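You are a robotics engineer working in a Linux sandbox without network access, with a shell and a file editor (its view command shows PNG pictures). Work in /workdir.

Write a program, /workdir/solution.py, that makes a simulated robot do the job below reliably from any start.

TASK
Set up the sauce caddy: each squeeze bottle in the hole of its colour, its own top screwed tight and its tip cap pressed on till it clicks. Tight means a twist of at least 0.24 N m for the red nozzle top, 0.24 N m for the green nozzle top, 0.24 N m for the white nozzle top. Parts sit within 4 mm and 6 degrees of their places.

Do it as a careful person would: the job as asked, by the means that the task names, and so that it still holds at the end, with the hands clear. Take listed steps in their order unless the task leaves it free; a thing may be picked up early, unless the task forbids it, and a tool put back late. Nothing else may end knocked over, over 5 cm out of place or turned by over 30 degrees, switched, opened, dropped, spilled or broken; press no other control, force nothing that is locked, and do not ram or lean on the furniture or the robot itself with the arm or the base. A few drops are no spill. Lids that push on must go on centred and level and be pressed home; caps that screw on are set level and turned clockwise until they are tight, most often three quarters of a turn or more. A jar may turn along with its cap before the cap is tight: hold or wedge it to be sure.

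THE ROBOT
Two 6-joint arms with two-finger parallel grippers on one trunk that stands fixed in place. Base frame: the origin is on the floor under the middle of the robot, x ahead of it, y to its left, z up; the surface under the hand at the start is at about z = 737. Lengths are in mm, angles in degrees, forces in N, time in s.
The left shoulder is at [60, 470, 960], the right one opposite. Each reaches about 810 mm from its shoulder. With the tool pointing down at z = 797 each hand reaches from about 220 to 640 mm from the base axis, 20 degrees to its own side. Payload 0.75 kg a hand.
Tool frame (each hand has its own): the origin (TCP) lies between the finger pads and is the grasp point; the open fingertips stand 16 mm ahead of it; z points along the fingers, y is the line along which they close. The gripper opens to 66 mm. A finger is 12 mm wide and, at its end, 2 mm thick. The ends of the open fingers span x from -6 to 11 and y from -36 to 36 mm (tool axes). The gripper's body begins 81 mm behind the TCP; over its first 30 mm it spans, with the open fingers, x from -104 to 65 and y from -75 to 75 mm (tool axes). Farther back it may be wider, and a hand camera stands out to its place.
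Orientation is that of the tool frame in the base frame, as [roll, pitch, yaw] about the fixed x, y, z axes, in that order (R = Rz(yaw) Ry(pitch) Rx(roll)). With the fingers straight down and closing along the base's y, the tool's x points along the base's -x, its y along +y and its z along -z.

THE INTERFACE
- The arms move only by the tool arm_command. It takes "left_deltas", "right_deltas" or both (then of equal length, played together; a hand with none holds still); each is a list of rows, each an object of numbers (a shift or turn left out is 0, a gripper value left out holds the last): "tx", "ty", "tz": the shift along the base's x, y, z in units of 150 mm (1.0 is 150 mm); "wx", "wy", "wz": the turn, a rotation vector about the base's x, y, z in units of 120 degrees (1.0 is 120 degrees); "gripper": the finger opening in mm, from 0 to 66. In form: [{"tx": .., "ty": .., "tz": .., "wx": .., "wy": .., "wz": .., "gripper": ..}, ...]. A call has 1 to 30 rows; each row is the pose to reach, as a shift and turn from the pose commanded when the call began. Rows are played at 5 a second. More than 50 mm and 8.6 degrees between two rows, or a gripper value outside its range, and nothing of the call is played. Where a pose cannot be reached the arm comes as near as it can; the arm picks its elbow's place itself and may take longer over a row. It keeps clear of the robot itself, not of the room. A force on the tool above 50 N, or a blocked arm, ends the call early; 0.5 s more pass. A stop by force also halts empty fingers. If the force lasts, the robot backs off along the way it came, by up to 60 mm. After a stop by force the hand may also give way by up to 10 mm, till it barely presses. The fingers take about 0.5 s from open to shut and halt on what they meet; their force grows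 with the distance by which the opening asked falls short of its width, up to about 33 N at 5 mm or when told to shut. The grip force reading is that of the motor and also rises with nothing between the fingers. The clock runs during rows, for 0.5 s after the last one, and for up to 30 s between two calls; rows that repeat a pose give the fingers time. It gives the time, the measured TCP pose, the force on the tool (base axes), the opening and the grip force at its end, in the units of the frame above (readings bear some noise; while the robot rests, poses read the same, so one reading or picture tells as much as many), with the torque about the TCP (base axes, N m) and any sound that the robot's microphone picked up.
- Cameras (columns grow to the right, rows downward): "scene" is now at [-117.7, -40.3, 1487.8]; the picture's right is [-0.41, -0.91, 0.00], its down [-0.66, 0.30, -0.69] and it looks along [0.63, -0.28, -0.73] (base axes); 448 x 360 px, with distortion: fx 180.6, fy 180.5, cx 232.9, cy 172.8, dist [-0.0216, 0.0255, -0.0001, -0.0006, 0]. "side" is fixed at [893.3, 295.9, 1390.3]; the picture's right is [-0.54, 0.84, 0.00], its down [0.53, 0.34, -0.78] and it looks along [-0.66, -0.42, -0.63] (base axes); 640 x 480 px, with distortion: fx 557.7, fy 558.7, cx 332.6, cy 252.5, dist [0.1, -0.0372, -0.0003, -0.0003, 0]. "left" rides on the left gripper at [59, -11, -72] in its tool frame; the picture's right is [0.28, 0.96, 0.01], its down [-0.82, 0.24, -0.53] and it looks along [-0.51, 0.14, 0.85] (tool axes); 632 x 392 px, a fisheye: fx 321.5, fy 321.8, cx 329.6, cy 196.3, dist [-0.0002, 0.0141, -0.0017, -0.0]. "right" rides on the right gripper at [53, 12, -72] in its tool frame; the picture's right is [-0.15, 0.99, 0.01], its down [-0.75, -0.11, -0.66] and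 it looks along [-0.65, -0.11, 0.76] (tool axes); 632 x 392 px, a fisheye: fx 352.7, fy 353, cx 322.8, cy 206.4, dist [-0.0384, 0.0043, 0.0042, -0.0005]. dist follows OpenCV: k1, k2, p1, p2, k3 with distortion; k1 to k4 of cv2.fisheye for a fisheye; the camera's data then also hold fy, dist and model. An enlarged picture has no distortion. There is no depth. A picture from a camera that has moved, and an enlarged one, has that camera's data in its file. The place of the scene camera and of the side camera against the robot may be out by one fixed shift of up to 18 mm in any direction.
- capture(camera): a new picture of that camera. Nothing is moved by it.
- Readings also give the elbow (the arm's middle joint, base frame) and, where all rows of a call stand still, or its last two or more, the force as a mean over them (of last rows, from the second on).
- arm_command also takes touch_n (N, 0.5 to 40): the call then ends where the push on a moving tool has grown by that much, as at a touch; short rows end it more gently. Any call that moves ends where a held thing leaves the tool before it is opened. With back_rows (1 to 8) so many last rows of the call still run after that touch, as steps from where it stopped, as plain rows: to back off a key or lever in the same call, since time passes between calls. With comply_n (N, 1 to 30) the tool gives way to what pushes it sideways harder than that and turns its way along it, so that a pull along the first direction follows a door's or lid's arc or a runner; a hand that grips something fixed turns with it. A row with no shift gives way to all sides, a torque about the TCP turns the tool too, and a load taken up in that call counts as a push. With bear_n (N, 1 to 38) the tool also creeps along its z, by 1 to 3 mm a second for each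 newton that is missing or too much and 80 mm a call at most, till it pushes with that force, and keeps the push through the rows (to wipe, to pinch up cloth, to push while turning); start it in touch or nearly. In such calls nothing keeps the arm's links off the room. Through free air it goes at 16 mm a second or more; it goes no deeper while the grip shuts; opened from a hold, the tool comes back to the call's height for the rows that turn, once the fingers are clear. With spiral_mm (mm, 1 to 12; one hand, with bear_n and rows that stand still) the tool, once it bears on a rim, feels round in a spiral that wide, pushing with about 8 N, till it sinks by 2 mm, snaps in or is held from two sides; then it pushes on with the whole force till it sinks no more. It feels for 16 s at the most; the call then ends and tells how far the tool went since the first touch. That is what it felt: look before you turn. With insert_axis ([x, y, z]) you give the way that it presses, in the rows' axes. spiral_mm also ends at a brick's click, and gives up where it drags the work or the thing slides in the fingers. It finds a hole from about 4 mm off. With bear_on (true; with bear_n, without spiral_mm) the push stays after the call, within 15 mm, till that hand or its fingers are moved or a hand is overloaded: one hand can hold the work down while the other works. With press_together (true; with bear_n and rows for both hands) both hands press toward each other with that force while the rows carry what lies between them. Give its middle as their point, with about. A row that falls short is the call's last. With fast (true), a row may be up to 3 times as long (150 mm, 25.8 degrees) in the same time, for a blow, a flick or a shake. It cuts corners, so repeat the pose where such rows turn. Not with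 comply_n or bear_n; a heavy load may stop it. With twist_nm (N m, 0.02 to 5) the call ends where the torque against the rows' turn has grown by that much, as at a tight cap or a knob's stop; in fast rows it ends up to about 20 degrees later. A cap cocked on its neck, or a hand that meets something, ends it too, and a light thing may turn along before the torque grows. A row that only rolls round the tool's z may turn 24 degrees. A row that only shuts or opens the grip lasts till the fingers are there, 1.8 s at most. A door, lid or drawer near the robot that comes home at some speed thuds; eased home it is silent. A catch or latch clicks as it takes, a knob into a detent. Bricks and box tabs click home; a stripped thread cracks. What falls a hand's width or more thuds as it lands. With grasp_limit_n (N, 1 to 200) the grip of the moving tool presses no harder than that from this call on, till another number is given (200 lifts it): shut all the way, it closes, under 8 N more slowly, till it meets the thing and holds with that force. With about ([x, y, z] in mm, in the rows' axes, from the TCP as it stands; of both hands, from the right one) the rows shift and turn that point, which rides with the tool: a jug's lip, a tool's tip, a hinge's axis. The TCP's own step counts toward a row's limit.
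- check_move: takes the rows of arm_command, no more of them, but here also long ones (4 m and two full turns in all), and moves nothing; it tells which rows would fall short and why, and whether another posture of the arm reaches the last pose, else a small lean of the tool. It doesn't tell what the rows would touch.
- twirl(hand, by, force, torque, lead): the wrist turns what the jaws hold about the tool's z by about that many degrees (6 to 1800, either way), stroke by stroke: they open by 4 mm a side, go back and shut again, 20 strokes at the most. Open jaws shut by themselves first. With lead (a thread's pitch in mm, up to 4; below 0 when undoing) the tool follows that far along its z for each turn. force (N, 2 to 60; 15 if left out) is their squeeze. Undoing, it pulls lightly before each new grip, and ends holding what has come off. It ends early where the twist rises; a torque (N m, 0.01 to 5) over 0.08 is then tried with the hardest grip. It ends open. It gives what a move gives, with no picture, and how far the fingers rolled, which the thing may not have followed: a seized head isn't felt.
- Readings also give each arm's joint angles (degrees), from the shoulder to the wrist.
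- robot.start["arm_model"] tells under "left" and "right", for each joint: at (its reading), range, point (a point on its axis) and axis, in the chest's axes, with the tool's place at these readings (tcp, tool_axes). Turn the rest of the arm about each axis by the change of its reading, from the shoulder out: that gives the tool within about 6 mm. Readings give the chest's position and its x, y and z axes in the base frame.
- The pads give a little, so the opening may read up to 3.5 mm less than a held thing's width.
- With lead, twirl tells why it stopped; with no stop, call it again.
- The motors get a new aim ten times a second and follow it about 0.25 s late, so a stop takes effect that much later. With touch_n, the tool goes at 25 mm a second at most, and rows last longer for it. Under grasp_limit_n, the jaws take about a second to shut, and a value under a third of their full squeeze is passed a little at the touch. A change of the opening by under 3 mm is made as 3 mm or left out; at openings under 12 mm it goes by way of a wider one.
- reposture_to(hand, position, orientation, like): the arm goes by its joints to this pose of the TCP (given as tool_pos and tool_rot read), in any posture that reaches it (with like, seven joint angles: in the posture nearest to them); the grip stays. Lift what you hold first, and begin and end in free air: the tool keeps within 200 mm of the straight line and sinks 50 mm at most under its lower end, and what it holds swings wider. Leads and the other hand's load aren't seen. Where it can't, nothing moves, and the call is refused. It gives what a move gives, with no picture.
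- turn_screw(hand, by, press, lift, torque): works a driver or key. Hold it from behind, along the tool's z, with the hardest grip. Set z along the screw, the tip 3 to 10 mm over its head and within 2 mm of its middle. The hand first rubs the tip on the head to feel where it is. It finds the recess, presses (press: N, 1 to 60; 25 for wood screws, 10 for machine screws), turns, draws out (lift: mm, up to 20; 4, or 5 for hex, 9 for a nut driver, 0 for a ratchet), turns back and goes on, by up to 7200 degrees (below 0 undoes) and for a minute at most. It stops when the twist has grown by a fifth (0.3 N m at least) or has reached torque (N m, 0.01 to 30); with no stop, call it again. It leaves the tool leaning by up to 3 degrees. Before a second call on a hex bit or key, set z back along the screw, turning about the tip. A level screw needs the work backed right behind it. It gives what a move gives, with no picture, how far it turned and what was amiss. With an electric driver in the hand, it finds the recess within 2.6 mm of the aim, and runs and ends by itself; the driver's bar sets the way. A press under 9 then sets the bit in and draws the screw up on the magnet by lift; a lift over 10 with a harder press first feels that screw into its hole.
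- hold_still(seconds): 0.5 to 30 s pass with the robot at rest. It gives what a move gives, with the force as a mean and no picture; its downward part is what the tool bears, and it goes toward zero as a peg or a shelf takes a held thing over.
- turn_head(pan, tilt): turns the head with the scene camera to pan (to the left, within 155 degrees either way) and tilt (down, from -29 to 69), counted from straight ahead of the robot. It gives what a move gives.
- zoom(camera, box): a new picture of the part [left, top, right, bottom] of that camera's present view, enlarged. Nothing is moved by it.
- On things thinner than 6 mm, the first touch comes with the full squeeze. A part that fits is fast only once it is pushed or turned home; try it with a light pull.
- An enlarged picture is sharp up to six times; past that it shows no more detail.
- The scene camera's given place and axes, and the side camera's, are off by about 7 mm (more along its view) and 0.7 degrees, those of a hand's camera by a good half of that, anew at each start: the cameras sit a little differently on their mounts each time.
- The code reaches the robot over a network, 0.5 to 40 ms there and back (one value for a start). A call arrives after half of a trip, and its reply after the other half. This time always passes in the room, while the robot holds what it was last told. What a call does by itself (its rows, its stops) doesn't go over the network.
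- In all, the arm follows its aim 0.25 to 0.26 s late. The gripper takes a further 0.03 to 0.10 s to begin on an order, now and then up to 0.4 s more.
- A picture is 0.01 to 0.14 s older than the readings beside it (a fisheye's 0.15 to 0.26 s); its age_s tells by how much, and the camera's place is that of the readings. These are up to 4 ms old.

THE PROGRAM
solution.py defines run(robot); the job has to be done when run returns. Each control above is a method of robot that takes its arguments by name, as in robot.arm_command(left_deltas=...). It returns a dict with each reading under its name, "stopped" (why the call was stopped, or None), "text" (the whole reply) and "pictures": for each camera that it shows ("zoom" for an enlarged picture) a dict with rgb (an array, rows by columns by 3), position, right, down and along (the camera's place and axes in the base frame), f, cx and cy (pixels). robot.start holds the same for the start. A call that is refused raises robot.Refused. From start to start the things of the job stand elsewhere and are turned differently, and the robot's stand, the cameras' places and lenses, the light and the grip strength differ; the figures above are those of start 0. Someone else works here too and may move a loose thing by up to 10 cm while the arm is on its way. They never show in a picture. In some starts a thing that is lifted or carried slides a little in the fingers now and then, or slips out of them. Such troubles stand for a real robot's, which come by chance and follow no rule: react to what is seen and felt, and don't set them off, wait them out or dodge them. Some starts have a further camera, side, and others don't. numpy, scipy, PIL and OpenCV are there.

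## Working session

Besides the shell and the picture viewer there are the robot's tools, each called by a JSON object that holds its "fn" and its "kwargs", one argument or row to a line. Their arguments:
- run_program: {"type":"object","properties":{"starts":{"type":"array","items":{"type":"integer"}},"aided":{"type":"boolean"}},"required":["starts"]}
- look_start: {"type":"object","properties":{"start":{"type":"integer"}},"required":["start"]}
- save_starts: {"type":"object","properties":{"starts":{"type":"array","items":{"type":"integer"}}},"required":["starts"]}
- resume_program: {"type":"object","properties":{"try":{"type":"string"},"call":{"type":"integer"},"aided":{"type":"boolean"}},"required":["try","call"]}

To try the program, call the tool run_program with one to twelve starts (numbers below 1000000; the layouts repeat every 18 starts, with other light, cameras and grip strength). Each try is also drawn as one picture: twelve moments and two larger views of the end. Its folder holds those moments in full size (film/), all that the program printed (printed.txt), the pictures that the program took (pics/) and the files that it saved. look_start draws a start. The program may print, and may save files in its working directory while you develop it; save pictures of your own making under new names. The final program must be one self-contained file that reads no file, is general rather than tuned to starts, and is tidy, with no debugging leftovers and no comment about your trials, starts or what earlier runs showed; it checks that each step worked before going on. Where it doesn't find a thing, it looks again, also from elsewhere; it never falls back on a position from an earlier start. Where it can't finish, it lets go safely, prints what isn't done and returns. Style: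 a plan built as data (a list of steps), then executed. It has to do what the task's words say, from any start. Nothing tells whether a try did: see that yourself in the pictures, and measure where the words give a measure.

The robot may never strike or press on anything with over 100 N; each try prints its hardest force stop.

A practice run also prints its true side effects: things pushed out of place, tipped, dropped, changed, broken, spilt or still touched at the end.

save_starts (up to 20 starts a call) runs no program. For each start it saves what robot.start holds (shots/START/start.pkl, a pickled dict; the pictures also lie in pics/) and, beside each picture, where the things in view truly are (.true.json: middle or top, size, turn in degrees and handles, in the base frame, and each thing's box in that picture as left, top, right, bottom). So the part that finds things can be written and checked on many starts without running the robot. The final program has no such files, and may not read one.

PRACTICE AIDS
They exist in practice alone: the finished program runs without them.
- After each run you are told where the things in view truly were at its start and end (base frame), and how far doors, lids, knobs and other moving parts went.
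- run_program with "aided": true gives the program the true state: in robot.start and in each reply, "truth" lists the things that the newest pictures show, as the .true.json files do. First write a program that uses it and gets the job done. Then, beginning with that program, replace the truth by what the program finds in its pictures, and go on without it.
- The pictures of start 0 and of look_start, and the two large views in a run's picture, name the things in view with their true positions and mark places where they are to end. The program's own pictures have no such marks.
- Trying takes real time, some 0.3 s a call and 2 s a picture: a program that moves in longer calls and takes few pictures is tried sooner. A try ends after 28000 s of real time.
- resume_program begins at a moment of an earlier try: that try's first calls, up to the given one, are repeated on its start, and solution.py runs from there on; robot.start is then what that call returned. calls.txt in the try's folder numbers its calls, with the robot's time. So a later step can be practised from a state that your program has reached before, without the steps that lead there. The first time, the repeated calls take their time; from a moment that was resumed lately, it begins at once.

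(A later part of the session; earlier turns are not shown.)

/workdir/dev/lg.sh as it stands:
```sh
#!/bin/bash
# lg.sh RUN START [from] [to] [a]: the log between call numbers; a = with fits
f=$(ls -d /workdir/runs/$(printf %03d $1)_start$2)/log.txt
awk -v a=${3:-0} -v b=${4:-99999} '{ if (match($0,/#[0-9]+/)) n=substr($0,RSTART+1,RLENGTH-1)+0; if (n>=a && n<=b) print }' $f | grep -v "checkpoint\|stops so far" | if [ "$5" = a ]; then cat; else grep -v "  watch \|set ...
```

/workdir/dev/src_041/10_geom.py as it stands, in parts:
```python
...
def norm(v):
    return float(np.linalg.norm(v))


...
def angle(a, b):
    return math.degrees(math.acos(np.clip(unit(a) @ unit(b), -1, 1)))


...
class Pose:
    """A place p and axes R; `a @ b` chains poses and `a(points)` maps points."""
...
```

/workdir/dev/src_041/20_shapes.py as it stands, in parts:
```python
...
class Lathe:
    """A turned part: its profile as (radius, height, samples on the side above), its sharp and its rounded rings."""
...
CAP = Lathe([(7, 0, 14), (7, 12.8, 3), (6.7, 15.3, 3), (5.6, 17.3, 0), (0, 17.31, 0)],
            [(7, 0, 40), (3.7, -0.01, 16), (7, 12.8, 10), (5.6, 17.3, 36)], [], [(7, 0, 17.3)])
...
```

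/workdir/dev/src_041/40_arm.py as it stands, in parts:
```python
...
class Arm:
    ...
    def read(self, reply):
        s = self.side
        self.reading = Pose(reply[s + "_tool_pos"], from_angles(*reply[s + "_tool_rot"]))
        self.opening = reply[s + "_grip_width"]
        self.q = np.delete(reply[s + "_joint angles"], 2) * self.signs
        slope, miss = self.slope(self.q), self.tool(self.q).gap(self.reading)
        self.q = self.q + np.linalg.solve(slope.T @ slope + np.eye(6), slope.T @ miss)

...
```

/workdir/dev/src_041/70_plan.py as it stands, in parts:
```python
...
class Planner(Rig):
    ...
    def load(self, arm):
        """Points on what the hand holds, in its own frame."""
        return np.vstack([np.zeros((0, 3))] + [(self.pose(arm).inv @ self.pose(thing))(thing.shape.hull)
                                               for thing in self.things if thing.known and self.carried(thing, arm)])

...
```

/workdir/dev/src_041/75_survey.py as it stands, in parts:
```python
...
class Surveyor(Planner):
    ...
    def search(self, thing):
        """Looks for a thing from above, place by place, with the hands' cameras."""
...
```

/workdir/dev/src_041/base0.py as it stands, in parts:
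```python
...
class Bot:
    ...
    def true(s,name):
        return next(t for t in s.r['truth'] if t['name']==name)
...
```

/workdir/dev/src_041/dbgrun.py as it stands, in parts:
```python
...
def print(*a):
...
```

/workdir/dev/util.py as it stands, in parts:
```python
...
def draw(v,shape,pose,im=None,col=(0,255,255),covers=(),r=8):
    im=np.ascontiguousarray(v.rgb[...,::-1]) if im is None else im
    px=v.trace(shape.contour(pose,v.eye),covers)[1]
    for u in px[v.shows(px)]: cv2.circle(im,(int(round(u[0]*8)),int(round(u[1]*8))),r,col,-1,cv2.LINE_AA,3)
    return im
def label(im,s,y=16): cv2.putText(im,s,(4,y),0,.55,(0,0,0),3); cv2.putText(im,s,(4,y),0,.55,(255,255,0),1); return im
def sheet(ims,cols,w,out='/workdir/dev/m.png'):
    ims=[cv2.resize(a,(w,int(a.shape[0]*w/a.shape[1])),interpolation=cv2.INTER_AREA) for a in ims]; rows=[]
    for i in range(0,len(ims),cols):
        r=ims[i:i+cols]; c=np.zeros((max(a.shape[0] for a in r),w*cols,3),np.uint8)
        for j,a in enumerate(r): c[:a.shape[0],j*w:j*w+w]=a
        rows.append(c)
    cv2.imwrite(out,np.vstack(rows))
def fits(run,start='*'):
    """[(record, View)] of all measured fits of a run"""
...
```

```bash
cd /workdir && python3 dev/mont.py /tmp/m.png 2 600 runs/041_start77/v030.jpg runs/041_start77/v031.jpg; python3 dev/t4.py 41 77 'green tip cap' 0.3 | head; cat dev/e19.py; cat dev/src/dbg.py
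```

```text
#0-0 start [] [687.0, -239.0, 756.0] -105.0 90
#94-95 arm_command ['right_deltas'] [688.0, -239.0, 756.0] -16.0 90
#100-101 arm_command ['right_deltas'] [753.0, -227.0, 746.0] 21.0 89
#101-102 arm_command ['right_deltas'] [754.0, -227.0, 746.0] 20.0 88
def where(rig, tag):
    r = rig.robot.capture(camera='right'); t = next((t for t in r['truth'] if t['name'] == 'white nozzle top'), None)
    arm = rig.right
    _print(tag, 't%.1f' % rig.robot.state['time_s'], 'w', arm.opening, t and (t['centre'], t.get('tilt'), t['yaw'], arm.reading.inv(t['centre']).round(1)))
def run(robot):
    job, = restore(robot); JOB.append(job); arm = job.right
    job.call('hold_still', seconds=0.5); arm.lead = np.zeros(6)
    where(job, 'start')
    top = job.kits['white'].top
    R = np.diag([1., -1, -1])
    job.place(top, arm, Pose(np.array([4.7, 0, -5]) - R @ TOP.middle, R), [1, 1, 1, 2, 2, 2])
    job.check_hold(arm, top)
    job.find_again(job.leave(top), top, 0.3, 0.2)
    where(job, 'left')


# ---- dev only
import pickle, time
np.set_printoptions(precision=2, suppress=True, linewidth=200)
class Logged:
    def __init__(s, robot):
        s.robot, s.start, s.Refused = robot, robot.start, robot.Refused; s.state = {}; s.truth = {}; s.n = 0; s.rec('start', {}, robot.start)
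    def rec(s, name, kw, r):
        s.state.update({k: v for k, v in r.items() if k.startswith(('left', 'right', 'time'))})
        s.truth.update({t['name']: t for t in r.get('truth') or []}); s.last_truth = {t['name']: t for t in r.get('truth') or []}
        d = {k: v for k, v in r.items() if k != 'pictures'}
        d['pictures'] = {c: {k: (cv2.imencode('.png', v[..., ::-1])[1] if k == 'rgb' else v) for k, v in p.items()} for c, p in r.get('pictures', {}).items()}
        d['state'] = dict(s.state)
        with open('log.pkl', 'ab') as f: pickle.dump((name, kw, d), f)
    def __getattr__(s, name):
        def f(**kw):
            s.n += 1; r = getattr(s.robot, name)(**kw); s.rec(name, kw, r)
            ex = [l for l in r['text'].split('\n') if l and not l.startswith(('left_', 'right_', 'chest', 'head', 'time_s', 'left joints', 'right joints'))] if name not in ('zoom', 'capture') else []
            if r.get('stopped') or ex: LOG('  #%d' % s.n, name, r.get('stopped'), ex)
            return r
        return f
def LOG(*a):
    with open('log.txt', 'a') as f: f.write(' '.join(map(str, a)) + '\n')
_locate, _observe, _measure = locate, Belief.observe, Rig.measure
DBG = {}
def locate(view, shape, colour, guess, doubt, covers=(), turns=None):
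    DBG['args'] = a = view, shape, colour, guess, doubt, covers, turns; DBG['fit'] = _locate(*a); return DBG['fit']
def observe(s, *a):
    DBG['surprise'] = _observe(s, *a); return DBG['surprise']
Belief.observe = observe
def measure(s, view, shape, colour, where, *a, **k):
    DBG['surprise'] = -1; t0 = time.process_time(); r = _measure(s, view, shape, colour, where, *a, **k); f = DBG['fit']; guess = DBG['args'][3]
    DBG['k'] = DBG.get('k', 0) + 1; nm = next((t.name for t in s.things if t.shape is (shape.parts[0][0] if isinstance(shape, Joined) else shape) and t.colour == colour), type(shape).__name__)
    im = np.ascontiguousarray(view.rgb[..., ::-1])
    for pose, col, rad in ((guess, (255, 100, 0), 6), (f.pose, (0, 255, 255) if r else (0, 0, 255), 10)):
        px = view.trace(shape.contour(pose, view.eye), DBG['args'][5])[1]
        for u in px[view.shows(px)]: cv2.circle(im, (int(u[0] * 8), int(u[1] * 8)), rad, col, -1, cv2.LINE_AA, 3)
    txt = 'v%03d #%d %s %s %s %.2f n%d s%.1f' % (DBG['k'], s.robot.n, view.arm.side if view.arm else 'scene', nm, 'ok' if r else 'FAIL', f.score, view.shows(px).sum(), DBG['surprise'])
    cv2.putText(im, txt, (4, 20), 0, .6, (0, 0, 0), 4); cv2.putText(im, txt, (4, 20), 0, .6, (255, 255, 0), 1); cv2.imwrite('v%03d.jpg' % DBG['k'], im)
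    with open('fits.pkl', 'ab') as fh:
        pickle.dump(dict(k=DBG['k'], n=s.robot.n, name=nm, colour=colour, cam=(view.pose.p, view.pose.R), guess=(guess.p, guess.R), fit=(f.pose.p, f.pose.R), doubt=DBG['args'][4], score=f.score, ok=bool(r),
                         covers=[(next((n for n, v in globals().items() if v is sh), getattr(sh,'opening',None)), p.p, p.R) for sh, p in DBG['args'][5]], turns=DBG['args'][6],
                         shape=next((n for n, v in globals().items() if v is shape), None), parts=[(next(n for n, v in globals().items() if v is sh), p.p, p.R) for sh, p in getattr(shape, 'parts', [])]), fh)
    LOG('   ', txt, 'moved', centred(shape, guess).gap(centred(shape, f.pose)).round(1), 'd%.0f' % norm(f.pose(shape.middle) - view.eye), '%.1fs' % (time.process_time() - t0))
    return r
Rig.measure = measure

_settle=Rig.settle
def settle(s,arm,pose,across,along,tilt,axis=None,point=(0,0,0),tries=6):
    n0=s.robot.n; g0=(s.pose(arm)@Pose(point)).gap(pose@Pose(point)); r=_settle(s,arm,pose,across,along,tilt,axis,point,tries)
    LOG('    settle',arm.side,(across,along,tilt),g0[:3].round(1),'->',(s.pose(arm)@Pose(point)).gap(pose@Pose(point)).round(1),'in',s.robot.n-n0,'miss %.1f'%r); return r
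Rig.settle=settle
import io, base64, zlib, copy
def _ids(): return {id(v):k for k,v in globals().items() if isinstance(v,(Lathe,Caddy)) or (isinstance(v,type) and v.__module__==Pose.__module__)}
def dump(rig,*more):
    ids=_ids()
    class Pk(pickle.Pickler):
        def persistent_id(s,o): return 'robot' if isinstance(o,Logged) else 'none' if isinstance(o,np.ndarray) and o.size>60000 else ids.get(id(o))
    b=io.BytesIO(); Pk(b).dump((rig,rig.robot.n,rig.robot.truth,DBG.get('k',0))+more); open('ck_%d.txt'%rig.robot.n,'w').write('CK=%r\n'%base64.b64encode(zlib.compress(b.getvalue())))
    LOG('checkpoint',rig.robot.n)
def restore(robot):
    rb=Logged(robot)
    class Up(pickle.Unpickler):
        def persistent_load(s,k): return rb if k=='robot' else None if k=='none' else globals()[k]
    rig,rb.n,rb.truth,DBG['k'],*more=Up(io.BytesIO(zlib.decompress(base64.b64decode(CK)))).load(); return (rig,*more)
```

View /tmp/m.png

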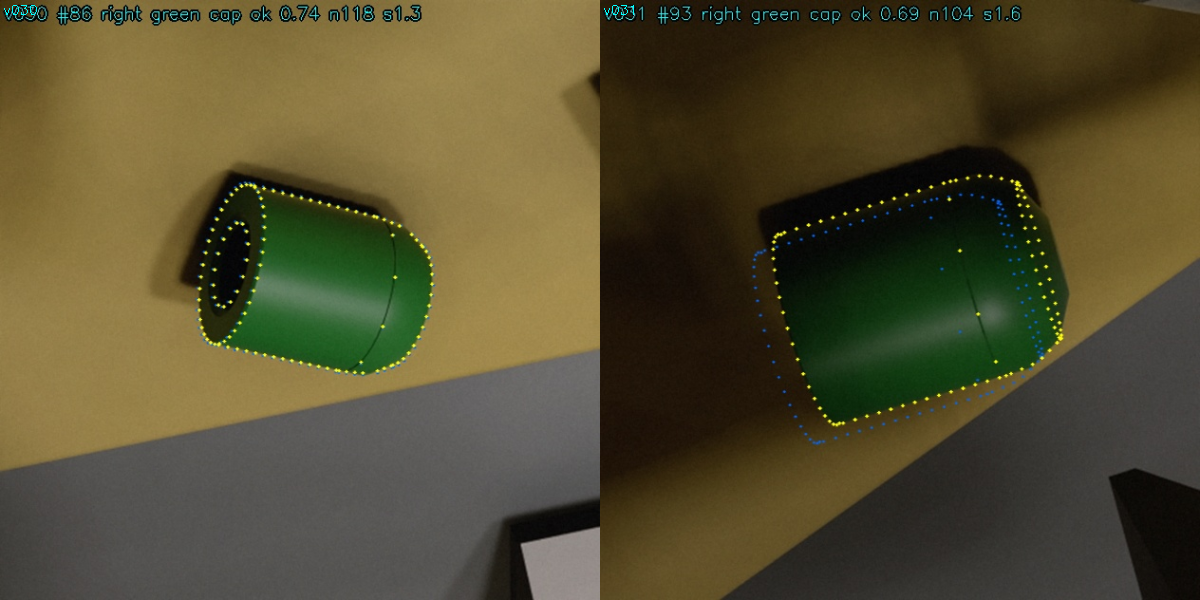

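```bash
cd /workdir && python3 - <<'EOF'
import json,glob
for f in sorted(glob.glob('shots/*/pics/*scene*.true.json'))[:6]:
    d=json.load(open(f)); d=d if isinstance(d,list) else d.get('things',d)
    print([(t['name'],t.get('size')) for t in d if 'cap' in t['name']][:1],[(t['name'],t.get('size')) for t in d if 'top' in t['name']][:1])
EOF
grep -n "CAP" dev/src/[1-9]*.py | grep -v "^dev/src/20" | cut -c1-170
```

```text
[('red tip cap', [14.0, 14.0, 19.0])] [('red nozzle top', [46.0, 46.0, 47.0])]
[('red tip cap', [14.0, 14.0, 19.0])] [('red nozzle top', [46.0, 46.0, 47.0])]
[('red tip cap', [14.0, 14.0, 19.0])] [('red nozzle top', [46.0, 46.0, 47.0])]
[('red tip cap', [14.0, 14.0, 19.0])] [('red nozzle top', [46.0, 46.0, 47.0])]
[('red tip cap', [14.0, 14.0, 19.0])] [('red nozzle top', [46.0, 46.0, 47.0])]
[('red tip cap', [14.0, 14.0, 19.0])] [('red nozzle top', [46.0, 46.0, 47.0])]
dev/src/35_find.py:7:RESTS = {BOTTLE: ([0], [90]), TOP: ([0], [123]), CAP: ([90], [0, 180])}  # usual and rare leans of the axis
dev/src/75_survey.py:11:JOINTS = {TOP: Joint(132.0, 125.5, 119.5, 0.8), CAP: Joint(47.0, 37.2, 35.7, 0.5)}
dev/src/75_survey.py:21:                                 Thing(f"{colour} cap", CAP, colour)) for colour in COLOURS}
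dev/src/80_hand.py:9:         CAP: Grip((10,), (90, 75, 60, 45), (3.2, 0, 10), 26, 24, (10, 20), 25)}
dev/src/80_hand.py:60:        if any_way and thing.shape is CAP:
dev/src/80_hand.py:61:            holds += [(10, hold_at(CAP, 9, pointing(0, tilt, roll)))
dev/src/80_hand.py:63:            holds += [(15, hold_at(CAP, 9, pointing(0, 90, roll))) for roll in (90, -90)]
dev/src/80_hand.py:233:        if thing.shape is not CAP:
dev/src/80_hand.py:236:        return resting(CAP, rz(heading(self.pose(thing).axis) + swivel) @ ry(90), point)
dev/src/85_fit.py:62:        return self.from_above(arm, pose, Pose((CAP.height + 16) * Z, pointing(0, 0)), solids, 30, [0])
dev/src/85_fit.py:110:        top, joint = cap.parent, JOINTS[CAP]
dev/src/85_fit.py:116:            return Pose(self.pose(cap)((CAP.height + gap) * Z), arm.tool(start).R) @ Pose([-3.6, 0, -16])
dev/src/90_job.py:74:        seats = {TOP: pose @ Pose(JOINTS[TOP].rest * Z), CAP: top @ Pose(JOINTS[CAP].rest * Z)}
dev/src/90_job.py:77:        if self.screw_start(arm, top, solids) is None or self.press_start(arm, seats[CAP], solids) is None:
```

```bash
cd /workdir && grep -h "cap ok" runs/041_start76/log.txt | head -40; dev/lg.sh 41 66 370 410 a | head -60
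```

```text
    v008 #11 scene red cap ok 0.60 n104 s2.1 moved [-0.8  0.3  0.7 10.6  2.  -1.7] d1067 0.2s
    v009 #11 scene green cap ok 0.52 n120 s0.5 moved [ 0.2 -0.1 -0.3 -1.6  1.   1.7] d894 0.2s
    v010 #11 scene white cap ok 0.58 n122 s0.7 moved [ 0.2 -0.  -0.2 -6.4 -0.6 -0.8] d849 0.1s
    v026 #71 scene red cap ok 0.56 n104 s0.6 moved [-0.9  0.7  0.6 -2.7  1.1 -0.2] d1066 0.2s
    v027 #71 scene green cap ok 0.48 n120 s0.5 moved [-0.1  0.1 -0.1 -0.  -0.  -2.4] d893 0.2s
    v028 #71 scene white cap ok 0.57 n122 s1.0 moved [ 0.3 -0.1  0.  -3.1 -0.1  2.6] d848 0.2s
    v031 #97 right green cap ok 0.72 n104 s0.6 moved [ 0.3  0.3 -1.1  0.  -0.  -0. ] d160 0.3s
    v043 #176 right white cap ok 0.58 n120 s0.6 moved [ 0.4  1.  -1.9  2.3 -1.5  0.5] d164 0.3s
    v044 #182 right white cap ok 0.70 n118 s2.7 moved [-0.2 -1.4  2.1 -2.4  5.3 -0.4] d117 0.3s
    v045 #190 right white cap ok 0.67 n74 s0.4 moved [-0.6 -0.2  0.3 -0.1  0.2  0.1] d85 0.3s
    v046 #195 right white cap ok 0.67 n75 s0.1 moved [-0.1 -0.   0.2 -1.1 -1.5 -0. ] d85 0.3s
    v047 #200 right white cap ok 0.69 n116 s0.8 moved [ 0.4  0.3 -0.1 -1.5  1.1 -0.3] d85 0.3s
    v048 #202 right white cap ok 0.66 n118 s0.6 moved [-0.1  0.1 -0.5 -0.2  0.2  0.1] d118 0.3s
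    v049 #208 right green cap ok 0.74 n120 s0.8 moved [ 1.1  0.4  0.4 -0.5 -0.  -0. ] d121 0.2s
    v050 #215 right green cap ok 0.68 n49 s2.1 moved [ 2.7 -0.6 -3.1  2.  -0.9  1.6] d90 0.3s
    v051 #220 right green cap ok 0.78 n60 s1.7 moved [-1.1  0.6  1.5 -1.8  0.5 -1.7] d88 0.3s
    v052 #224 right green cap ok 0.68 n120 s1.6 moved [-0.1  0.4 -0.3 -2.8  1.3 -2.1] d88 0.3s
    v053 #226 right green cap ok 0.62 n120 s3.3 moved [-0.6  1.1 -1.3 -1.5  1.4 -1. ] d121 0.3s
    v075 #402 right green cap ok 0.77 n104 s1.3 moved [-0.1 -0.5 -0.8  0.9 -0.3  0.9] d120 0.2s
    v076 #409 right green cap ok 0.72 n51 s0.3 moved [-0.6 -0.1 -0.4 -0.7 -1.9  0.1] d87 0.3s
    v077 #415 right green cap ok 0.87 n50 s0.1 moved [-0.1  0.  -0.   0.1  0.1  2.2] d87 0.3s
    v078 #417 right green cap ok 0.88 n52 s0.1 moved [ 0.1 -0.1  0.   0.  -0.   0.1] d87 0.4s
    v080 #427 right green cap ok 0.84 n51 s0.0 moved [ 0.  -0.   0.  -0.   0.1  2.2] d87 0.4s
    v081 #430 right green cap ok 0.81 n104 s0.3 moved [-0.  -0.6  0.2 -0.1 -0.3  0. ] d86 0.3s
    v082 #432 right green cap ok 0.82 n104 s0.5 moved [ 0.3 -0.5  0.1 -0.  -0.  -0.1] d113 0.4s
    v085 #441 right green cap ok 0.70 n96 s0.4 moved [ 0.2  0.  -0.  -0.1  0.2 11.1] d128 0.3s
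    v087 #457 right green cap ok 0.71 n96 s1.0 moved [ 0.4 -0.1 -1.1  0.3  0.7  0.1] d113 0.4s
    v101 #515 right red cap ok 0.71 n122 s2.8 moved [ 0.7  0.4 -1.3  1.5  0.9  0.4] d160 0.2s
    v126 #706 right red cap ok 0.75 n104 s1.0 moved [ 0.4  0.5 -0.7 -0.6 -0.1 -0.6] d119 0.3s
    v127 #714 right red cap ok 0.69 n53 s0.6 moved [ 0.9  0.4 -0.7 -0.4  2.   0.1] d89 0.3s
    v128 #720 right red cap ok 0.85 n52 s0.1 moved [ 0.  -0.   0.  -0.   0.1 -2.1] d89 0.3s
    v129 #722 right red cap ok 0.86 n52 s0.0 moved [ 0.  -0.   0.   0.1  0.  -0. ] d89 0.4s
    v131 #726 right red cap ok 0.86 n52 s0.0 moved [-0.  0. -0.  0. -0.  0.] d89 0.4s
    v132 #728 right red cap ok 0.84 n104 s0.4 moved [ 0.2 -0.6  0.   0.1  0.7  2.2] d89 0.4s
    v133 #730 right red cap ok 0.88 n104 s0.5 moved [ 0.6 -0.2 -0.  -0.   0.  -2. ] d116 0.4s
    v136 #739 right red cap ok 0.67 n96 s0.4 moved [ 0.1  0.   0.3  0.3 -0.3  8.2] d126 0.4s
    v138 #754 right red cap ok 0.71 n96 s1.1 moved [ 0.4  0.  -1.4 -0.2  0.8 -1.5] d113 0.4s
    v174 #995 right white cap ok 0.69 n118 s0.2 moved [ 0.1  0.1 -0.2 -0.1  0.1 -0.1] d121 0.2s
    v175 #1001 right white cap ok 0.68 n74 s0.5 moved [ 0.4 -0.6 -0.4  0.3 -0.1 -0.3] d86 0.3s
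    v178 #1007 right white cap ok 0.54 n74 s0.1 moved [-0.   0.  -0.1  0.7 -1.4  2. ] d86 0.2s
 v071 #370 right green top ok 0.79 n132 s1.0 moved [-0.7 -0.5 0.9 0.6 0. 0.5] d154 0.6s
 err [5.1 -9.2 0.9] tilt 0/0.9
 v072 #371 right green cap ok 0.66 n96 s0.5 moved [-0.2 -0.1 0.3 0.2 -0.6 -4.2] d133 0.4s
 err [5.3 -9.1 0.4] tilt 0/0.4
 #375 arm_command None ['heard: snap']
 settle right (1, 1.5, 1.5) [-0.3 -0.1 -2.4] -> [-0.3 -0.4 1.4 0.4 -0.6 0.1] in 5 miss 1.2
 push F [14.3, 13.3, 2.4] d [-1. -2.3 -5.9 -0.7 0.1 0. ] w 2.2 other [0. 0. 0.] [1.4, -1.6, -0.6]
 push F [-3.6, -3.7, -4.2] d [-1.5 -3.4 -6.1 -1. 0.2 0. ] w 2.2 other [0. 0. 0.] [1.2, -1.0, -0.1]
 push F [1.4, 1.0, -0.6] d [-1.2 -3.8 -6.1 -1.2 0.1 0.1] w 2.2 other [0. 0. 0.] [0.5, -1.7, 0.3]
 push F [2.5, 2.0, 1.4] d [-0.8 -4.4 -6.3 -1.4 -0. 0.1] w 2.2 other [0. 0. 0.] [0.7, -1.5, -1.1]
 push F [-3.6, -1.5, 2.3] d [-1.3 -4.8 -7.4 -1.6 0.1 0.1] w 2.2 other [0. 0. -0.1] [0.4, -1.4, -0.7]
 push F [12.0, 12.0, 13.9] d [-1.2 -4.8 -7.5 -1.4 -0.1 0.1] w 2.2 other [-0.1 0. -0.1] [1.9, -3.6, -0.3]
 push F [8.7, 9.9, 14.0] d [-1.2 -4.8 -7.6 -1.5 -0.2 0.1] w 2.2 other [-0.1 0. -0.1] [1.0, -3.6, -0.6]
 push F [7.2, 8.4, 17.0] d [-1.4 -4.8 -7.7 -1.7 -0.4 0.3] w 2.2 other [-0.1 0. -0.1] [1.4, -2.6, -0.1]
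 push F [4.0, 6.4, 16.4] d [-1.4 -4.9 -7.7 -1.6 -0.5 0.3] w 2.2 other [-0.1 0. -0.1] [1.3, -2.7, -0.7]
 push F [0.1, 3.6, 17.6] d [-1.8 -5.1 -7.8 -2. -0.7 0.4] w 2.2 other [-0.2 -0.1 -0.1] [2.3, -4.8, 0.3]
 push F [4.1, 6.2, 18.6] d [-1.8 -5.1 -7.9 -2. -1. 0.6] w 2.6 other [-0.2 -0.1 -0.1] [2.1, -3.2, -0.1]
 push F [12.1, 15.4, 28.8] d [-1.8 -5.2 -7.9 -2. -1. 0.7] w 2.2 other [-0.3 -0.1 -0.2] [3.1, -3.7, 0.6]
 push F [12.0, 15.6, 30.8] d [-2. -5.2 -7.7 -2. -1. 0.7] w 2.2 other [-0.3 -0.2 -0.2] [3.3, -4.2, -0.6]
 push F [-1.5, 2.6, 29.5] d [-2.4 -6. -7.8 -2.4 -1. 0.7] w 2.6 other [-0.8 -0.4 -0.3] [3.1, -5.7, -0.1]
 push F [4.3, 9.3, 31.2] d [-2.4 -6.1 -7.8 -2.6 -1.1 0.8] w 2.6 other [-0.9 -0.4 -0.2] [1.8, -4.6, -0.3]
 push F [4.3, 9.7, 31.3] d [-2.3 -6.1 -7.9 -2.7 -1.2 0.9] w 2.6 other [-0.9 -0.4 -0.3] [3.0, -4.6, 0.1]
 push F [2.0, 8.1, 35.0] d [-2.4 -6.2 -8. -2.8 -1.3 0.9] w 2.6 other [-1.1 -0.5 -0.3] [2.9, -4.8, 0.0]
 push F [-8.1, -6.9, -2.7] d [-2.7 -6. -7.5 -2.7 -1.5 1. ] w 2.2 other [-1.1 -0.5 0. ] [1.1, -1.1, 1.9]
 #397 t534 push -> F 16 clicks 1
 v073 #400 right green top ok 0.78 n130 s0.9 moved [-0.1 -0. 0.3 0.6 -0.7 -0. ] d145 0.5s
 err [4.7 -9.1 1.1] tilt 0/0.4
 v074 #401 right green cap ok 0.66 n96 s0.8 moved [0.3 0.1 -1.1 -0.1 0.6 2.7] d126 0.5s
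 err [4.7 -9.3 0.9] tilt 0/0.4
 #401 t537 sits_on -> False green cap [0. -0. 36.8] lean 0.1 (<0.0)
== #401 t537 trouble: the green cap doesn't click
 #404 t547 travel -> right [9. -21. 97. 0. 103. -1.]
 watch 4 0.8s cc:81/80 rb:- wb:- rt:- wt:67/62 rc:- wc:57/54
 v075 #409 left green bottle ok 0.84 n112 s0.9 moved [0.1 1.2 -0.6 -0.2 -0.4 0.4] d87 0.5s
 err [5.1 -7.7 0.8] tilt 0/0.6
 #409 t547 check_hold -> green bottle slid 1.6 mid [11.8 0.4 5.8] ax [-0.98 0. -0.17] w51.8
 #409 t547 let_go green bottle at [2.7 -116.5 0.1] lean 0.5 q[-60. 59. 75. -13. -32. 14.]
```

```bash
cd /workdir && grep -n "stops so far\|force" runs/041_start66/log.txt | head -5 | cut -c1-300; python3 - <<'EOF'
import glob,re,os,collections
C=collections.Counter()
for d in sorted(glob.glob('runs/03[2-9]_*')+glob.glob('runs/041_*')):
    if not os.path.exists(d+'/log.txt'): continue
    L=open(d+'/log.txt').read().split('\n'); step=''; pushed=0
    for i,l in enumerate(L):
        if l.startswith('=='): step=l; pushed=0
        if 'push F' in l: pushed+=1
        if 'heard' in l:
            nxt=L[i+1].split()[0]
            k=(re.search(r"heard: ([^']*)",l)[1],' '.join(step.split()[3:4]+step.split()[6:]),nxt if nxt in('push','settle') else 'other')
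            C[k]+=1
            if k[2]!='push': print(d,l.strip()[:60],step,'|',L[i+1].strip()[:80])
for k,v in C.items(): print(k,v)
EOF
```

```text
277:  #397 arm_command stopped in row 2 (right hand): the force on the tool passed its limit at 50 N (the readings are from after the stop); the commanded pose is now the measured one ['stops so far: 1, the hardest at 50 N', 'stopped in row 2 (right hand): the force on the tool passed its limit at 5
280:  #398 arm_command None ['stops so far: 1, the hardest at 50 N']
281:  #399 arm_command None ['stops so far: 1, the hardest at 50 N']
288:  #402 arm_command None ['stops so far: 1, the hardest at 50 N']
289:  #403 arm_command None ['stops so far: 1, the hardest at 50 N']
runs/032_start6 #1077 arm_command None ['heard: thud'] == #1066 t1669 trouble: the white bottle has slipped | v258 #1078 right white bottle FAIL 0.17 n246 s-1.0 moved [-0.5  0.1  0.2 -0.   0
runs/035_start47 #730 arm_command None ['heard: thud'] == #719 t1019 trouble: the white top is not where it should be | #730 t1038 travel -> right [  9. -21.  97.   0. 103.  -1.]
runs/035_start47 #944 arm_command stopped in row 7 (right hand): the held thi == #926 t1298 set the white cap on | == #944 t1338 trouble: the right arm was held up on its way
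runs/041_start66 #375 arm_command None ['heard: snap'] == #361 t491 press the green cap home | settle right (1, 1.5, 1.5) [-0.3 -0.1 -2.4] -> [-0.3 -0.4  1.4  0.4 -0.6  0.1] i
runs/041_start73 #440 arm_command None ['heard: snap'] == #426 t603 press the green cap home | settle right (1, 1.5, 1.5) [ 0.9 -0.4 -1.9] -> [ 0.2  0.2  0.7  0.2  0.3 -0.1] i
('snap', 'press cap home', 'push') 118
('thud', 'trouble: bottle has slipped', 'other') 1
('thud', 'trouble: top is not where it should be', 'other') 1
('thud', 'set cap on', 'other') 1
('snap', 'press cap home', 'settle') 2
```

```bash
cd /workdir && dev/lg.sh 41 73 425 458 a | head -50; dev/lg.sh 41 66 410 520 | grep -v "^ v" | head -30
```

```text
 v078 #425 right green cap ok 0.77 n95 s1.2 moved [-0.2 -0.6 0.4 -0.1 0.3 0.2] d121 0.3s
 err [-0.4 -3.2 -0.6] tilt 2/1.9
 v079 #426 right green top ok 0.73 n98 s1.3 moved [0.1 -0.4 -0.4 -0.6 0.2 0.4] d114 0.4s
 err [-0.4 -2.9 -0.2] tilt 2/2.0
 #426 t603 sits_on -> True green cap [-0.2 -0.5 37.7] lean 0.4 (<45.0)
== #426 t603 press the green cap home
 #430 t616 travel -> right [55. 26. 71. -2. 84. 0.]
 watch 4 0.9s cc:81/82 rb:- wb:- rt:74/72 wt:- rc:61/58 wc:62/60
 v080 #435 right green top ok 0.79 n132 s1.0 moved [0.1 0.7 0.9 0.1 0.3 0.1] d161 0.5s
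 err [-0.3 -2.4 0.1] tilt 2/1.9
 v081 #436 right green cap ok 0.73 n102 s0.3 moved [-0. 0.1 -0.2 -0. -0.1 8. ] d141 0.4s
 err [-0.7 -2.7 -0.6] tilt 2/2.0
 #440 arm_command None ['heard: snap']
 settle right (1, 1.5, 1.5) [0.9 -0.4 -1.9] -> [0.2 0.2 0.7 0.2 0.3 -0.1] in 3 miss 0.6
 push F [7.1, 9.1, 18.4] d [-0.1 -0.1 -0.1 0.1 -0.1 -0. ] w 1.4 other [0. 0. -0.1] [2.2, -2.5, 0.4]
 push F [4.3, 7.5, 18.8] d [-0.1 -0.2 -0.1 0.2 -0. 0. ] w 1.4 other [0. 0. -0.1] [1.1, -2.8, -0.3]
 push F [6.5, 9.3, 22.7] d [-0.2 -0.4 -0.2 0.3 -0.1 0. ] w 1.4 other [-0.1 0. -0.1] [2.1, -3.0, -0.2]
 push F [3.2, 7.2, 23.0] d [-0.2 -0.5 -0.2 0.3 -0.1 0. ] w 1.4 other [-0.1 0. -0.1] [1.6, -4.1, 0.6]
 push F [6.1, 10.2, 30.1] d [0. -0.9 -0.3 0.2 -0.2 -0. ] w 1.4 other [-0.1 0. -0.2] [3.0, -4.6, 0.5]
 push F [4.5, 8.9, 29.1] d [0. -1.1 -0.4 0.2 -0.2 -0. ] w 1.4 other [-0.1 0. -0.2] [1.7, -2.7, 0.0]
 push F [2.1, 5.1, 28.3] d [0. -1.3 -0.5 0.2 -0.1 -0. ] w 1.4 other [-0.1 0. -0.3] [1.8, -4.2, 1.0]
 push F [5.7, 9.4, 36.6] d [0. -1.5 -0.7 0. -0.3 0.1] w 1.4 other [-0.1 0. -0.4] [1.8, -5.2, -0.6]
 push F [9.1, 14.9, 42.8] d [0.1 -1.9 -0.8 -0. -0.4 0.2] w 1.4 other [0. 0. -0.4] [3.0, -6.1, -0.1]
 push F [-7.0, -10.4, 3.4] d [1. -2.1 -0.3 0.1 0. -0.2] w 1.4 other [0.2 0.1 -0.4] [0.4, -0.9, 0.1]
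 #452 t636 push -> F 39 clicks 1
 v082 #455 right green top ok 0.75 n137 s1.3 moved [0.4 -1.2 0.1 1.2 0.2 15.5] d148 0.5s
 err [-0.5 -1.8 0.7] tilt 0/0.8
 v083 #456 right green cap ok 0.70 n102 s0.8 moved [0.3 -0. -1.3 0.1 0.3 0. ] d129 0.4s
 err [-0.7 -1.7 0.3] tilt 0/0.7
 #456 t639 sits_on -> False green cap [0. 0. 36.5] lean 0.2 (<36.5)
== #456 t639 trouble: the green cap doesn't click
== #429 t566 stand the green bottle at a work place
 #429 t566 take green bottle right c2 q[54. 30. 99. -56. 39. 96.] tilt 40
 #444 t601 take -> width 51.2
 #446 t603 check_hold -> green bottle slid 1.4 mid [21.6 -0.3 25.4] ax [-0.63 0.01 -0.78] w51.2
 #452 t605 check_hold -> green bottle slid 0.2 mid [21.5 -0.3 25.5] ax [-0.63 0.01 -0.78] w51.2
 #454 t610 let_go green bottle at [6.8 -133.2 -0.3] lean 0.2 q[51. 28. 102. -52. 36. 98.]
== #458 t613 hold the green bottle
 #458 t613 take green bottle left c2 q[-60. 62. 70. -18. -34. 14.] tilt 81
 #479 t645 take -> width 51.8
 #480 t645 check_hold -> green bottle slid 1.3 mid [10.3 0.3 5.9] ax [-0.99 -0.01 -0.16] w51.8
== #480 t645 press the green cap home
 #504 t671 push -> F 39 clicks 1
 #508 t674 sits_on -> True green cap [-0.1 0.2 36.2] lean 0.2 (<36.5)
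== #508 t674 put the green bottle into its hole
 #514 t682 let_go green bottle at [8.3 -132.4 0.1] lean 0.4 q[-60. 62. 69. -14. -30. 15.]
 #518 t686 take green bottle left c8 q[-57. 63. 39. -3. 38. 5.] tilt 40
```

```bash
cd /workdir && cat dev/util.py; cat dev/src/30_view.py
```

```text
import pickle,sys,glob,time,os
from scipy.optimize import least_squares
for _f in sorted(glob.glob('/workdir/dev/src/[1-8][0-9]_*.py')): exec(compile(open(_f).read(),_f,'exec'))
np.set_printoptions(precision=2,suppress=True,linewidth=200)
def load(run,start='*',pics=True):
    d=glob.glob(f'/workdir/runs/{int(run):03d}_start{start}')[0]; out=[]
    with open(d+'/log.pkl','rb') as f:
        while True:
            try: n,kw,r=pickle.load(f)
            except EOFError: break
            if pics:
                for p in r.get('pictures',{}).values(): p['rgb']=cv2.imdecode(p['rgb'],1)[...,::-1].copy()
            out.append((n,kw,r))
    return out
SG={'left':np.array([-1,1,1,-1,1,-1.]),'right':np.ones(6)}
def rpose(st,h): return Pose(st[h+'_tool_pos'],from_angles(*st[h+'_tool_rot']))
def rq(st,h): return np.delete(np.array(st[h+'_joint angles']),2)*SG[h]
def tpose(truth,name):
    t=next(t for t in truth if t['name']==name); c=np.array(t['centre'])
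    return Pose(c-[0,0,t['size'][2]/2],rz(t['yaw']))
def draw(v,shape,pose,im=None,col=(0,255,255),covers=(),r=8):
    im=np.ascontiguousarray(v.rgb[...,::-1]) if im is None else im
    px=v.trace(shape.contour(pose,v.eye),covers)[1]
    for u in px[v.shows(px)]: cv2.circle(im,(int(round(u[0]*8)),int(round(u[1]*8))),r,col,-1,cv2.LINE_AA,3)
    return im
def label(im,s,y=16): cv2.putText(im,s,(4,y),0,.55,(0,0,0),3); cv2.putText(im,s,(4,y),0,.55,(255,255,0),1); return im
def sheet(ims,cols,w,out='/workdir/dev/m.png'):
    ims=[cv2.resize(a,(w,int(a.shape[0]*w/a.shape[1])),interpolation=cv2.INTER_AREA) for a in ims]; rows=[]
    for i in range(0,len(ims),cols):
        r=ims[i:i+cols]; c=np.zeros((max(a.shape[0] for a in r),w*cols,3),np.uint8)
        for j,a in enumerate(r): c[:a.shape[0],j*w:j*w+w]=a
        rows.append(c)
    cv2.imwrite(out,np.vstack(rows))
def fits(run,start='*'):
    """[(record, View)] of all measured fits of a run"""
    d=glob.glob(f'/workdir/runs/{int(run):03d}_start{start}')[0]; L=load(run,start); out=[]
    with open(d+'/fits.pkl','rb') as f:
        while True:
            try: out.append(pickle.load(f))
            except EOFError: break
    pics=[i for i,(n,kw,r) in enumerate(L) if n in('zoom','capture')]
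    first=min(r['n'] for r in out); calls=[l.split() for l in open(d+'/calls.txt')]; off=len(calls)-(len(L)-1)
    res=[]
    for r in out:
        i=r.get('pn',r['n'])-off; P=L[i][2].get('pictures')
        if P: res.append((r,View(list(P.values())[0],Pose(*r['cam'])),L[i][2]))
    return res

# ---------------------------------------------------------------- pictures and the fitting of shapes to them

Fit = namedtuple("Fit", "pose score info")


def soft(x):
    return 0.5 + 0.5 * np.tanh(x)


def balanced(picture, gains):
    return dict(picture, rgb=np.uint8(picture["rgb"] * gains / gains.max() + 0.5))


class View:
    """One picture with its lens and the pose of its camera."""

    def __init__(self, picture, pose=None, arm=None):
        self.picture, self.rgb, self.arm = picture, picture["rgb"], arm
        self.pose = pose or self.stated_pose(picture)
        self.focal = np.array([picture["f"], picture.get("fy", picture["f"])])
        self.centre = np.array([picture["cx"], picture["cy"]])
        self.dist, self.fisheye = picture.get("dist"), picture.get("model") == "fisheye"
        self.size = np.array(self.rgb.shape[1::-1])
        self.cache = {}

    @staticmethod
    def stated_pose(picture):
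        u, _, v = np.linalg.svd(np.array([picture["right"], picture["down"], picture["along"]], float).T)
        return Pose(picture["position"], u @ v)

    @classmethod
    def stitched(cls, tiles, focal=900.0):
        """One picture from enlarged parts of one view."""
        low = np.min([-tile.centre / tile.focal for tile in tiles], 0) * focal
        size = tuple((np.max([(tile.size - tile.centre) / tile.focal for tile in tiles], 0) * focal - low).astype(int))
        total, weights = 0, 1e-6
        for tile in tiles:
            warp = np.c_[np.diag(focal / tile.focal), -low - tile.centre * focal / tile.focal]
            weight = cv2.warpAffine(np.outer(*map(np.hanning, tile.size[::-1])) ** 2 + 1e-4, warp, size)[..., None]
            rgb = cv2.warpAffine(tile.rgb, warp, size, flags=cv2.INTER_CUBIC, borderMode=cv2.BORDER_REPLICATE)
            total, weights = total + weight * rgb, weights + weight
        return cls(dict(rgb=(total / weights).astype(np.uint8), f=focal, cx=-low[0], cy=-low[1]), tiles[0].pose)

    def part(self, point, radius):
        """The piece of the picture round a point, or None if the point is out of view."""
        at, half = self.project(point), radius * self.scale(point) + 8
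        if self.shows(at):
            (x0, y0), (x1, y1) = np.maximum(at - half, 0).astype(int), (at + half).astype(int)
            part = View(dict(self.picture, rgb=self.rgb[y0:y1, x0:x1], cx=self.centre[0] - x0, cy=self.centre[1] - y0),
                        self.pose, self.arm)
            part.cache = {key: image[y0:y1, x0:x1] for key, image in self.cache.items() if isinstance(key, str)}
            return part

    @property
    def eye(self):
        return self.pose.p

    def stretch(self, square):
        if self.dist is None:
            return 1.0
        return np.polyval(np.r_[1, self.dist[:4 if self.fisheye else 2]][::-1], np.minimum(square, 4))

    def project(self, points):
        q = (np.asarray(points, float) - self.eye) @ self.pose.R
        if self.fisheye:
            across = np.hypot(q[..., :1], q[..., 1:2]) + 1e-9
            flat = q[..., :2] * np.arctan2(across, q[..., 2:]) / across
        else:
            flat = q[..., :2] / np.maximum(q[..., 2:], 1.0)
        return self.centre + self.focal * flat * self.stretch((flat * flat).sum(-1, keepdims=True))

    def ray(self, pixels):
        flat = (np.asarray(pixels, float) - self.centre) / self.focal
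        seen = off = np.linalg.norm(flat, axis=-1, keepdims=True) + 1e-9
        for _ in range(6):
            off = seen / self.stretch(off * off)
        off = off if self.fisheye else np.arctan(off)
        return np.concatenate([flat / seen * np.sin(off), np.cos(off)], -1) @ self.pose.R.T

    def on_plane(self, pixels, height):
        ray = self.ray(pixels)
        return self.eye + ray * (height - self.eye[2]) / np.minimum(ray[..., 2:], -1e-3)

    def scale(self, point):
        """Pixels to the millimetre at a point."""
        return norm(self.project(point + np.eye(3)) - self.project(point)) / math.sqrt(2)

    def shows(self, pixels, border=3):
        return ((pixels >= border) & (pixels < self.size - border)).all(-1)

    def tones(self, blur):
        """Brightness and stressed colour, in which edges are sought."""
        if blur not in self.cache:
            light = cv2.GaussianBlur((self.rgb.astype(np.float32) / 128) ** 1.6, (0, 0), blur)
            mean = light.mean(2, keepdims=True)
            self.cache[blur] = np.dstack([mean + 0.06, 1.6 * (light - mean)])
        return self.cache[blur]

    def colour(self, name):
        """How far each pixel has the named colour, from 0 to 1."""
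        if name not in self.cache:
            r, g, b = np.log(cv2.GaussianBlur(self.rgb.astype(np.float32), (0, 0), 1.0) + 6).transpose(2, 0, 1)
            self.cache[name] = {
                "red": lambda: soft((r - g - 0.35 - 0.45 * np.clip(g - b, 0, 1)) / 0.12),
                "green": lambda: soft((g - r - 0.22) / 0.1) * soft((g - b - 0.12) / 0.08),
                "white": lambda: soft((0.45 - (r + g) / 2 + b) / 0.12) * soft((0.33 - abs(r - g)) / 0.08)
                * soft((g - 3.9) / 0.3),
                "dark": lambda: soft((4.3 - np.maximum(r, g)) / 0.3),
                None: lambda: np.ones_like(r)}[name]()
        return self.cache[name]

    def outline(self, points):
        """A mask of the picture's part that some points span."""
        pixels = np.clip(self.project(points), -4000, 4000).round().astype(np.int32)
        return cv2.fillConvexPoly(np.zeros(self.rgb.shape[:2], np.uint8), cv2.convexHull(pixels), 1) > 0

    def sample(self, image, points):
        at = self.project(points).astype(np.float32)
        return cv2.remap(image, at[..., 0], at[..., 1], cv2.INTER_LINEAR)

    def edge_maps(self, shrink, colour):
        """For 16 directions of the normal: how clear an edge with the colour on its inner side is."""
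        if (shrink, colour) not in self.cache:
            size = tuple(self.size // shrink)
            small = [cv2.resize(image[:size[1] * shrink, :size[0] * shrink], size, interpolation=cv2.INTER_AREA)
                     for image in (self.tones(max(0.8, 0.5 * shrink)), self.colour(colour))]
            gx, gy = (cv2.Sobel(small[0], cv2.CV_32F, *order) / small[0][..., :1] / 12 for order in ((1, 0), (0, 1)))
            xx, xy, yy = (gx * gx).sum(2), (gx * gy).sum(2), (gy * gy).sum(2)
            maps = []
            for phi in np.arange(16) * np.pi / 8:
                c, s = math.cos(phi), math.sin(phi)
                along = np.sqrt(np.maximum(c * c * xx + 2 * c * s * xy + s * s * yy, 0) + 1e-12)
                clear = along / (along + 0.035) * (along * along / (xx + yy + 1e-9)) ** 2
                inner = cv2.warpAffine(small[1], np.float32([[1, 0, -1.5 * c], [0, 1, -1.5 * s]]), size)
                maps.append((clear * (0.5 + 0.5 * inner)).astype(np.float32))
            self.cache[shrink, colour] = np.array(maps)
        return self.cache[shrink, colour]

    def trace(self, contour, covers=()):
        """The contour's uncovered points with their pixels and inward normals."""
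        free = uncovered(contour.points, self.eye, covers, 0.8)
        points, tangents, inward = (column[free] for column in contour)
        pixels = self.project(points)
        normals = unit(self.project(points + 0.2 * tangents) - pixels)[:, ::-1] * [1, -1]
        flip = ((self.project(points + inward) - pixels) * normals).sum(1) < 0
        return points, pixels, np.where(flip[:, None], -normals, normals)

    def nearest_edges(self, pixels, normals, reach, blur, colour):
        """For each pixel, how far along its normal the likeliest edge lies, and how clear that is."""
        steps = np.arange(-reach - 2, reach + 3, dtype=float)
        line = pixels[:, None] + steps[:, None] * normals[:, None]

        def sample(image, shift):
            at = (line + shift[:, None]).astype(np.float32)
            return cv2.remap(image, at[..., 0], at[..., 1], cv2.INTER_LINEAR, borderMode=cv2.BORDER_REPLICATE)

        tones = sum(sample(self.tones(blur), k * blur * normals[:, ::-1] * [1, -1]) for k in (-2, 0, 2))
        slope = np.linalg.norm(tones[:, 2:] - tones[:, :-2], axis=2) * blur
        inner = sample(self.colour(colour), (1.5 + blur) * normals)[:, 2:-2]
        left, mid, right = slope[:, :-2], slope[:, 1:-1], slope[:, 2:]
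        clear = ((mid >= left) & (mid > right)) * mid / (mid + 0.09 * tones[:, 2:-2, 0])
        best = np.arange(len(pixels)), (clear * (1 + inner) * np.exp(-1.5 * (steps[2:-2] / reach) ** 2)).argmax(1)
        bend = np.minimum(left[best] - 2 * mid[best] + right[best], -1e-9)
        return steps[2:-2][best[1]] + np.clip(0.5 * (left[best] - right[best]) / bend, -0.5, 0.5), clear[best]


def coarseness(view, shape, pose):
    """The step, in pixels, at which a shape is sought."""
    return int(np.clip(round(view.scale(pose(shape.middle)) * min(shape.size, 120) / 70), 1, 8))


def match(view, shape, colour, guesses, spread, covers=(), keep=3):
    """Slides each guessed pose's contour over the picture; gives the best (score, pose)."""
    shrink = coarseness(view, shape, guesses[0])
    reach = int(min(spread * view.scale(guesses[0](shape.middle)) / shrink, 150)) + 2
    pad = 2 * reach
    maps = np.pad(view.edge_maps(shrink, colour), ((0, 0), (pad, pad), (pad, pad)), constant_values=0.15)
    rows, cols = np.mgrid[-reach:reach + 1, -reach:reach + 1]
    near = (1 - 0.15 * (rows ** 2 + cols ** 2) / reach ** 2).astype(np.float32)
    found = []
    for pose in guesses:
        _, pixels, normals = view.trace(shape.contour(pose, view.eye), covers)
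        corner = np.round((pixels + 0.5) / shrink - 0.5).astype(int) + pad - reach
        inside = ((corner >= 0) & (corner + pad < maps.shape[:0:-1])).all(1)
        bins = np.round(np.arctan2(normals[:, 1], normals[:, 0]) * 8 / np.pi).astype(int) % 16
        total = np.full(near.shape, 0.15 * (~inside).sum(), np.float32)
        for k, (col, row) in zip(bins[inside], corner[inside]):
            total += maps[k, row:row + pad + 1, col:col + pad + 1]
        total *= near / max(len(pixels), 20)
        middle = pose(shape.middle)
        for _ in range(2):
            row, col = np.unravel_index(total.argmax(), total.shape)
            ray = view.ray(view.project(middle) + shrink * np.array([col - reach, row - reach]))
            found.append((total[row, col], pose + (view.eye + ray * norm(middle - view.eye) - middle)))
            total[max(row - 3, 0):row + 4, max(col - 3, 0):col + 4] = 0
    return sorted(found, key=lambda item: -item[0])[:keep]


def refine(view, shape, colour, pose, prior, firmness, coarse=2, covers=()):
    """Pulls a shape's contour onto the picture's edges; `firmness` (6 x 6) ties it to the `prior` pose."""
    stages = [(2 * coarse + 3, max(1.0, 0.6 * coarse))] * 2 + [(coarse + 3, max(1.0, 0.4 * coarse))] * 2
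    for reach, blur in stages + [(3, 1.0)] * 3:
        points, pixels, normals = view.trace(shape.contour(pose, view.eye), covers)
        shown = view.shows(pixels)
        if shown.sum() < 15:
            return Fit(pose, 0.0, np.zeros((6, 6)))
        points, pixels, normals = points[shown], pixels[shown], normals[shown]
        miss, clear = view.nearest_edges(pixels, normals, reach, blur, colour)
        middle = pose(shape.middle)
        pull = np.stack([((view.project(points + 0.1 * e) - pixels) * normals).sum(1) for e in np.eye(3)], 1) / 0.1
        slope = np.c_[pull, np.cross(points - middle, pull) * math.pi / 180]
        back = Pose(middle, pose.R).gap(Pose(prior(shape.middle), prior.R))
        step, noise = np.zeros(6), max(0.7, reach / 4)
        for _ in range(5):
            weight = clear / (1 + ((miss - slope @ step) / noise) ** 2) / noise ** 2 * min(1, 25 / len(miss))
            info = slope.T @ (slope * weight[:, None])
            step = np.linalg.solve(info + firmness, slope.T @ (weight * miss) + firmness @ back)
        pose = pose.turned(turn(step[3:]), middle) + step[:3]
    agreement = clear * np.exp(-0.5 * ((miss - slope @ step) / max(0.9, 0.35 * coarseness(view, shape, pose))) ** 2)
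    return Fit(pose, float(agreement.sum() / max(len(miss), 35)), info)


def locate(view, shape, colour, guess, doubt, covers=(), turns=None):
    """The best fit of a shape near a guess whose middle and turn have the covariance `doubt`."""
    middle = guess(shape.middle)
    sight, distance = unit(middle - view.eye), norm(middle - view.eye)
    flat = np.eye(3) - np.outer(sight, sight)
    spread = 3 * math.sqrt(np.linalg.eigvalsh(flat @ doubt[:3, :3] @ flat)[-1]) + 1.5
    depth = 2.5 * math.sqrt(sight @ doubt[:3, :3] @ sight)
    layers = int(min(depth / (0.045 * distance) + 0.5, 4))
    if turns is None:
        rolls = int(min(0.6 * math.sqrt(sight @ doubt[3:, 3:] @ sight), 4))
        turns = [turn(4 * k * sight) for k in sorted(range(-rolls, rolls + 1), key=abs)]
    guesses = [guess.turned(R, middle) + sight * depth * k / max(layers, 1)
               for k in sorted(range(-layers, layers + 1), key=abs) for R in turns]
    starts = [pose for _, pose in match(view, shape, colour, guesses, spread, covers, 3 if len(guesses) < 8 else 5)]
    firmness = np.linalg.inv(4 * doubt + 0.25 * np.eye(6))

    def refined(start, axes, coarse):
        prior = Pose(middle - axes @ shape.middle, axes)
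        return refine(view, shape, colour, start, prior, firmness, coarse, covers), axes

    def merit(found):
        off = found[0].pose(shape.middle) - middle
        return found[0].score - 0.01 * off @ firmness[:3, :3] @ off

    coarse = coarseness(view, shape, guess)
    fit, axes = max([refined(start, start.R, coarse) for start in guesses[:1] + starts], key=merit)
    hops = view.pose.R @ rz(np.arange(0, 360, 60)) @ X  # from one of two edges that lie close to the other
    return max([(fit, axes)] + [refined(fit.pose + hop, axes, 0) for hop in hops], key=merit)[0]
```

```bash
cd /workdir && cat > dev/t20.py <<'EOF'
exec(open('/workdir/dev/util.py').read())
NEW = Lathe([(7, 0, 14), (7, 12.8, 3), (6.7, 15.3, 3), (5.6, 17.3, 4), (0, 19, 0)],
            [(7, 0, 40), (3.7, -0.01, 16), (7, 12.8, 10), (5.6, 17.3, 36)], [], [(7, 0, 19)])
ims=[]; data=[]
for s in (77,76,74,70):
  for r,v,rep in fits(41,s):
    if r['shape']=='CAP' and r['ok'] and not r['parts']:
        P=Pose(*r['fit']); a=angle(P.axis,v.eye-P(CAP.middle)); d=norm(v.eye-P.p)
        if d<200 and 75<a<112 and len(ims)<8: ims.append(label(draw(v,NEW,P),'%d v%d a%.0f'%(s,r['k'],a),40))
sheet(ims,4,450,'/tmp/m.png')
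EOF
python3 dev/t20.py
```

```text
(no output)
```

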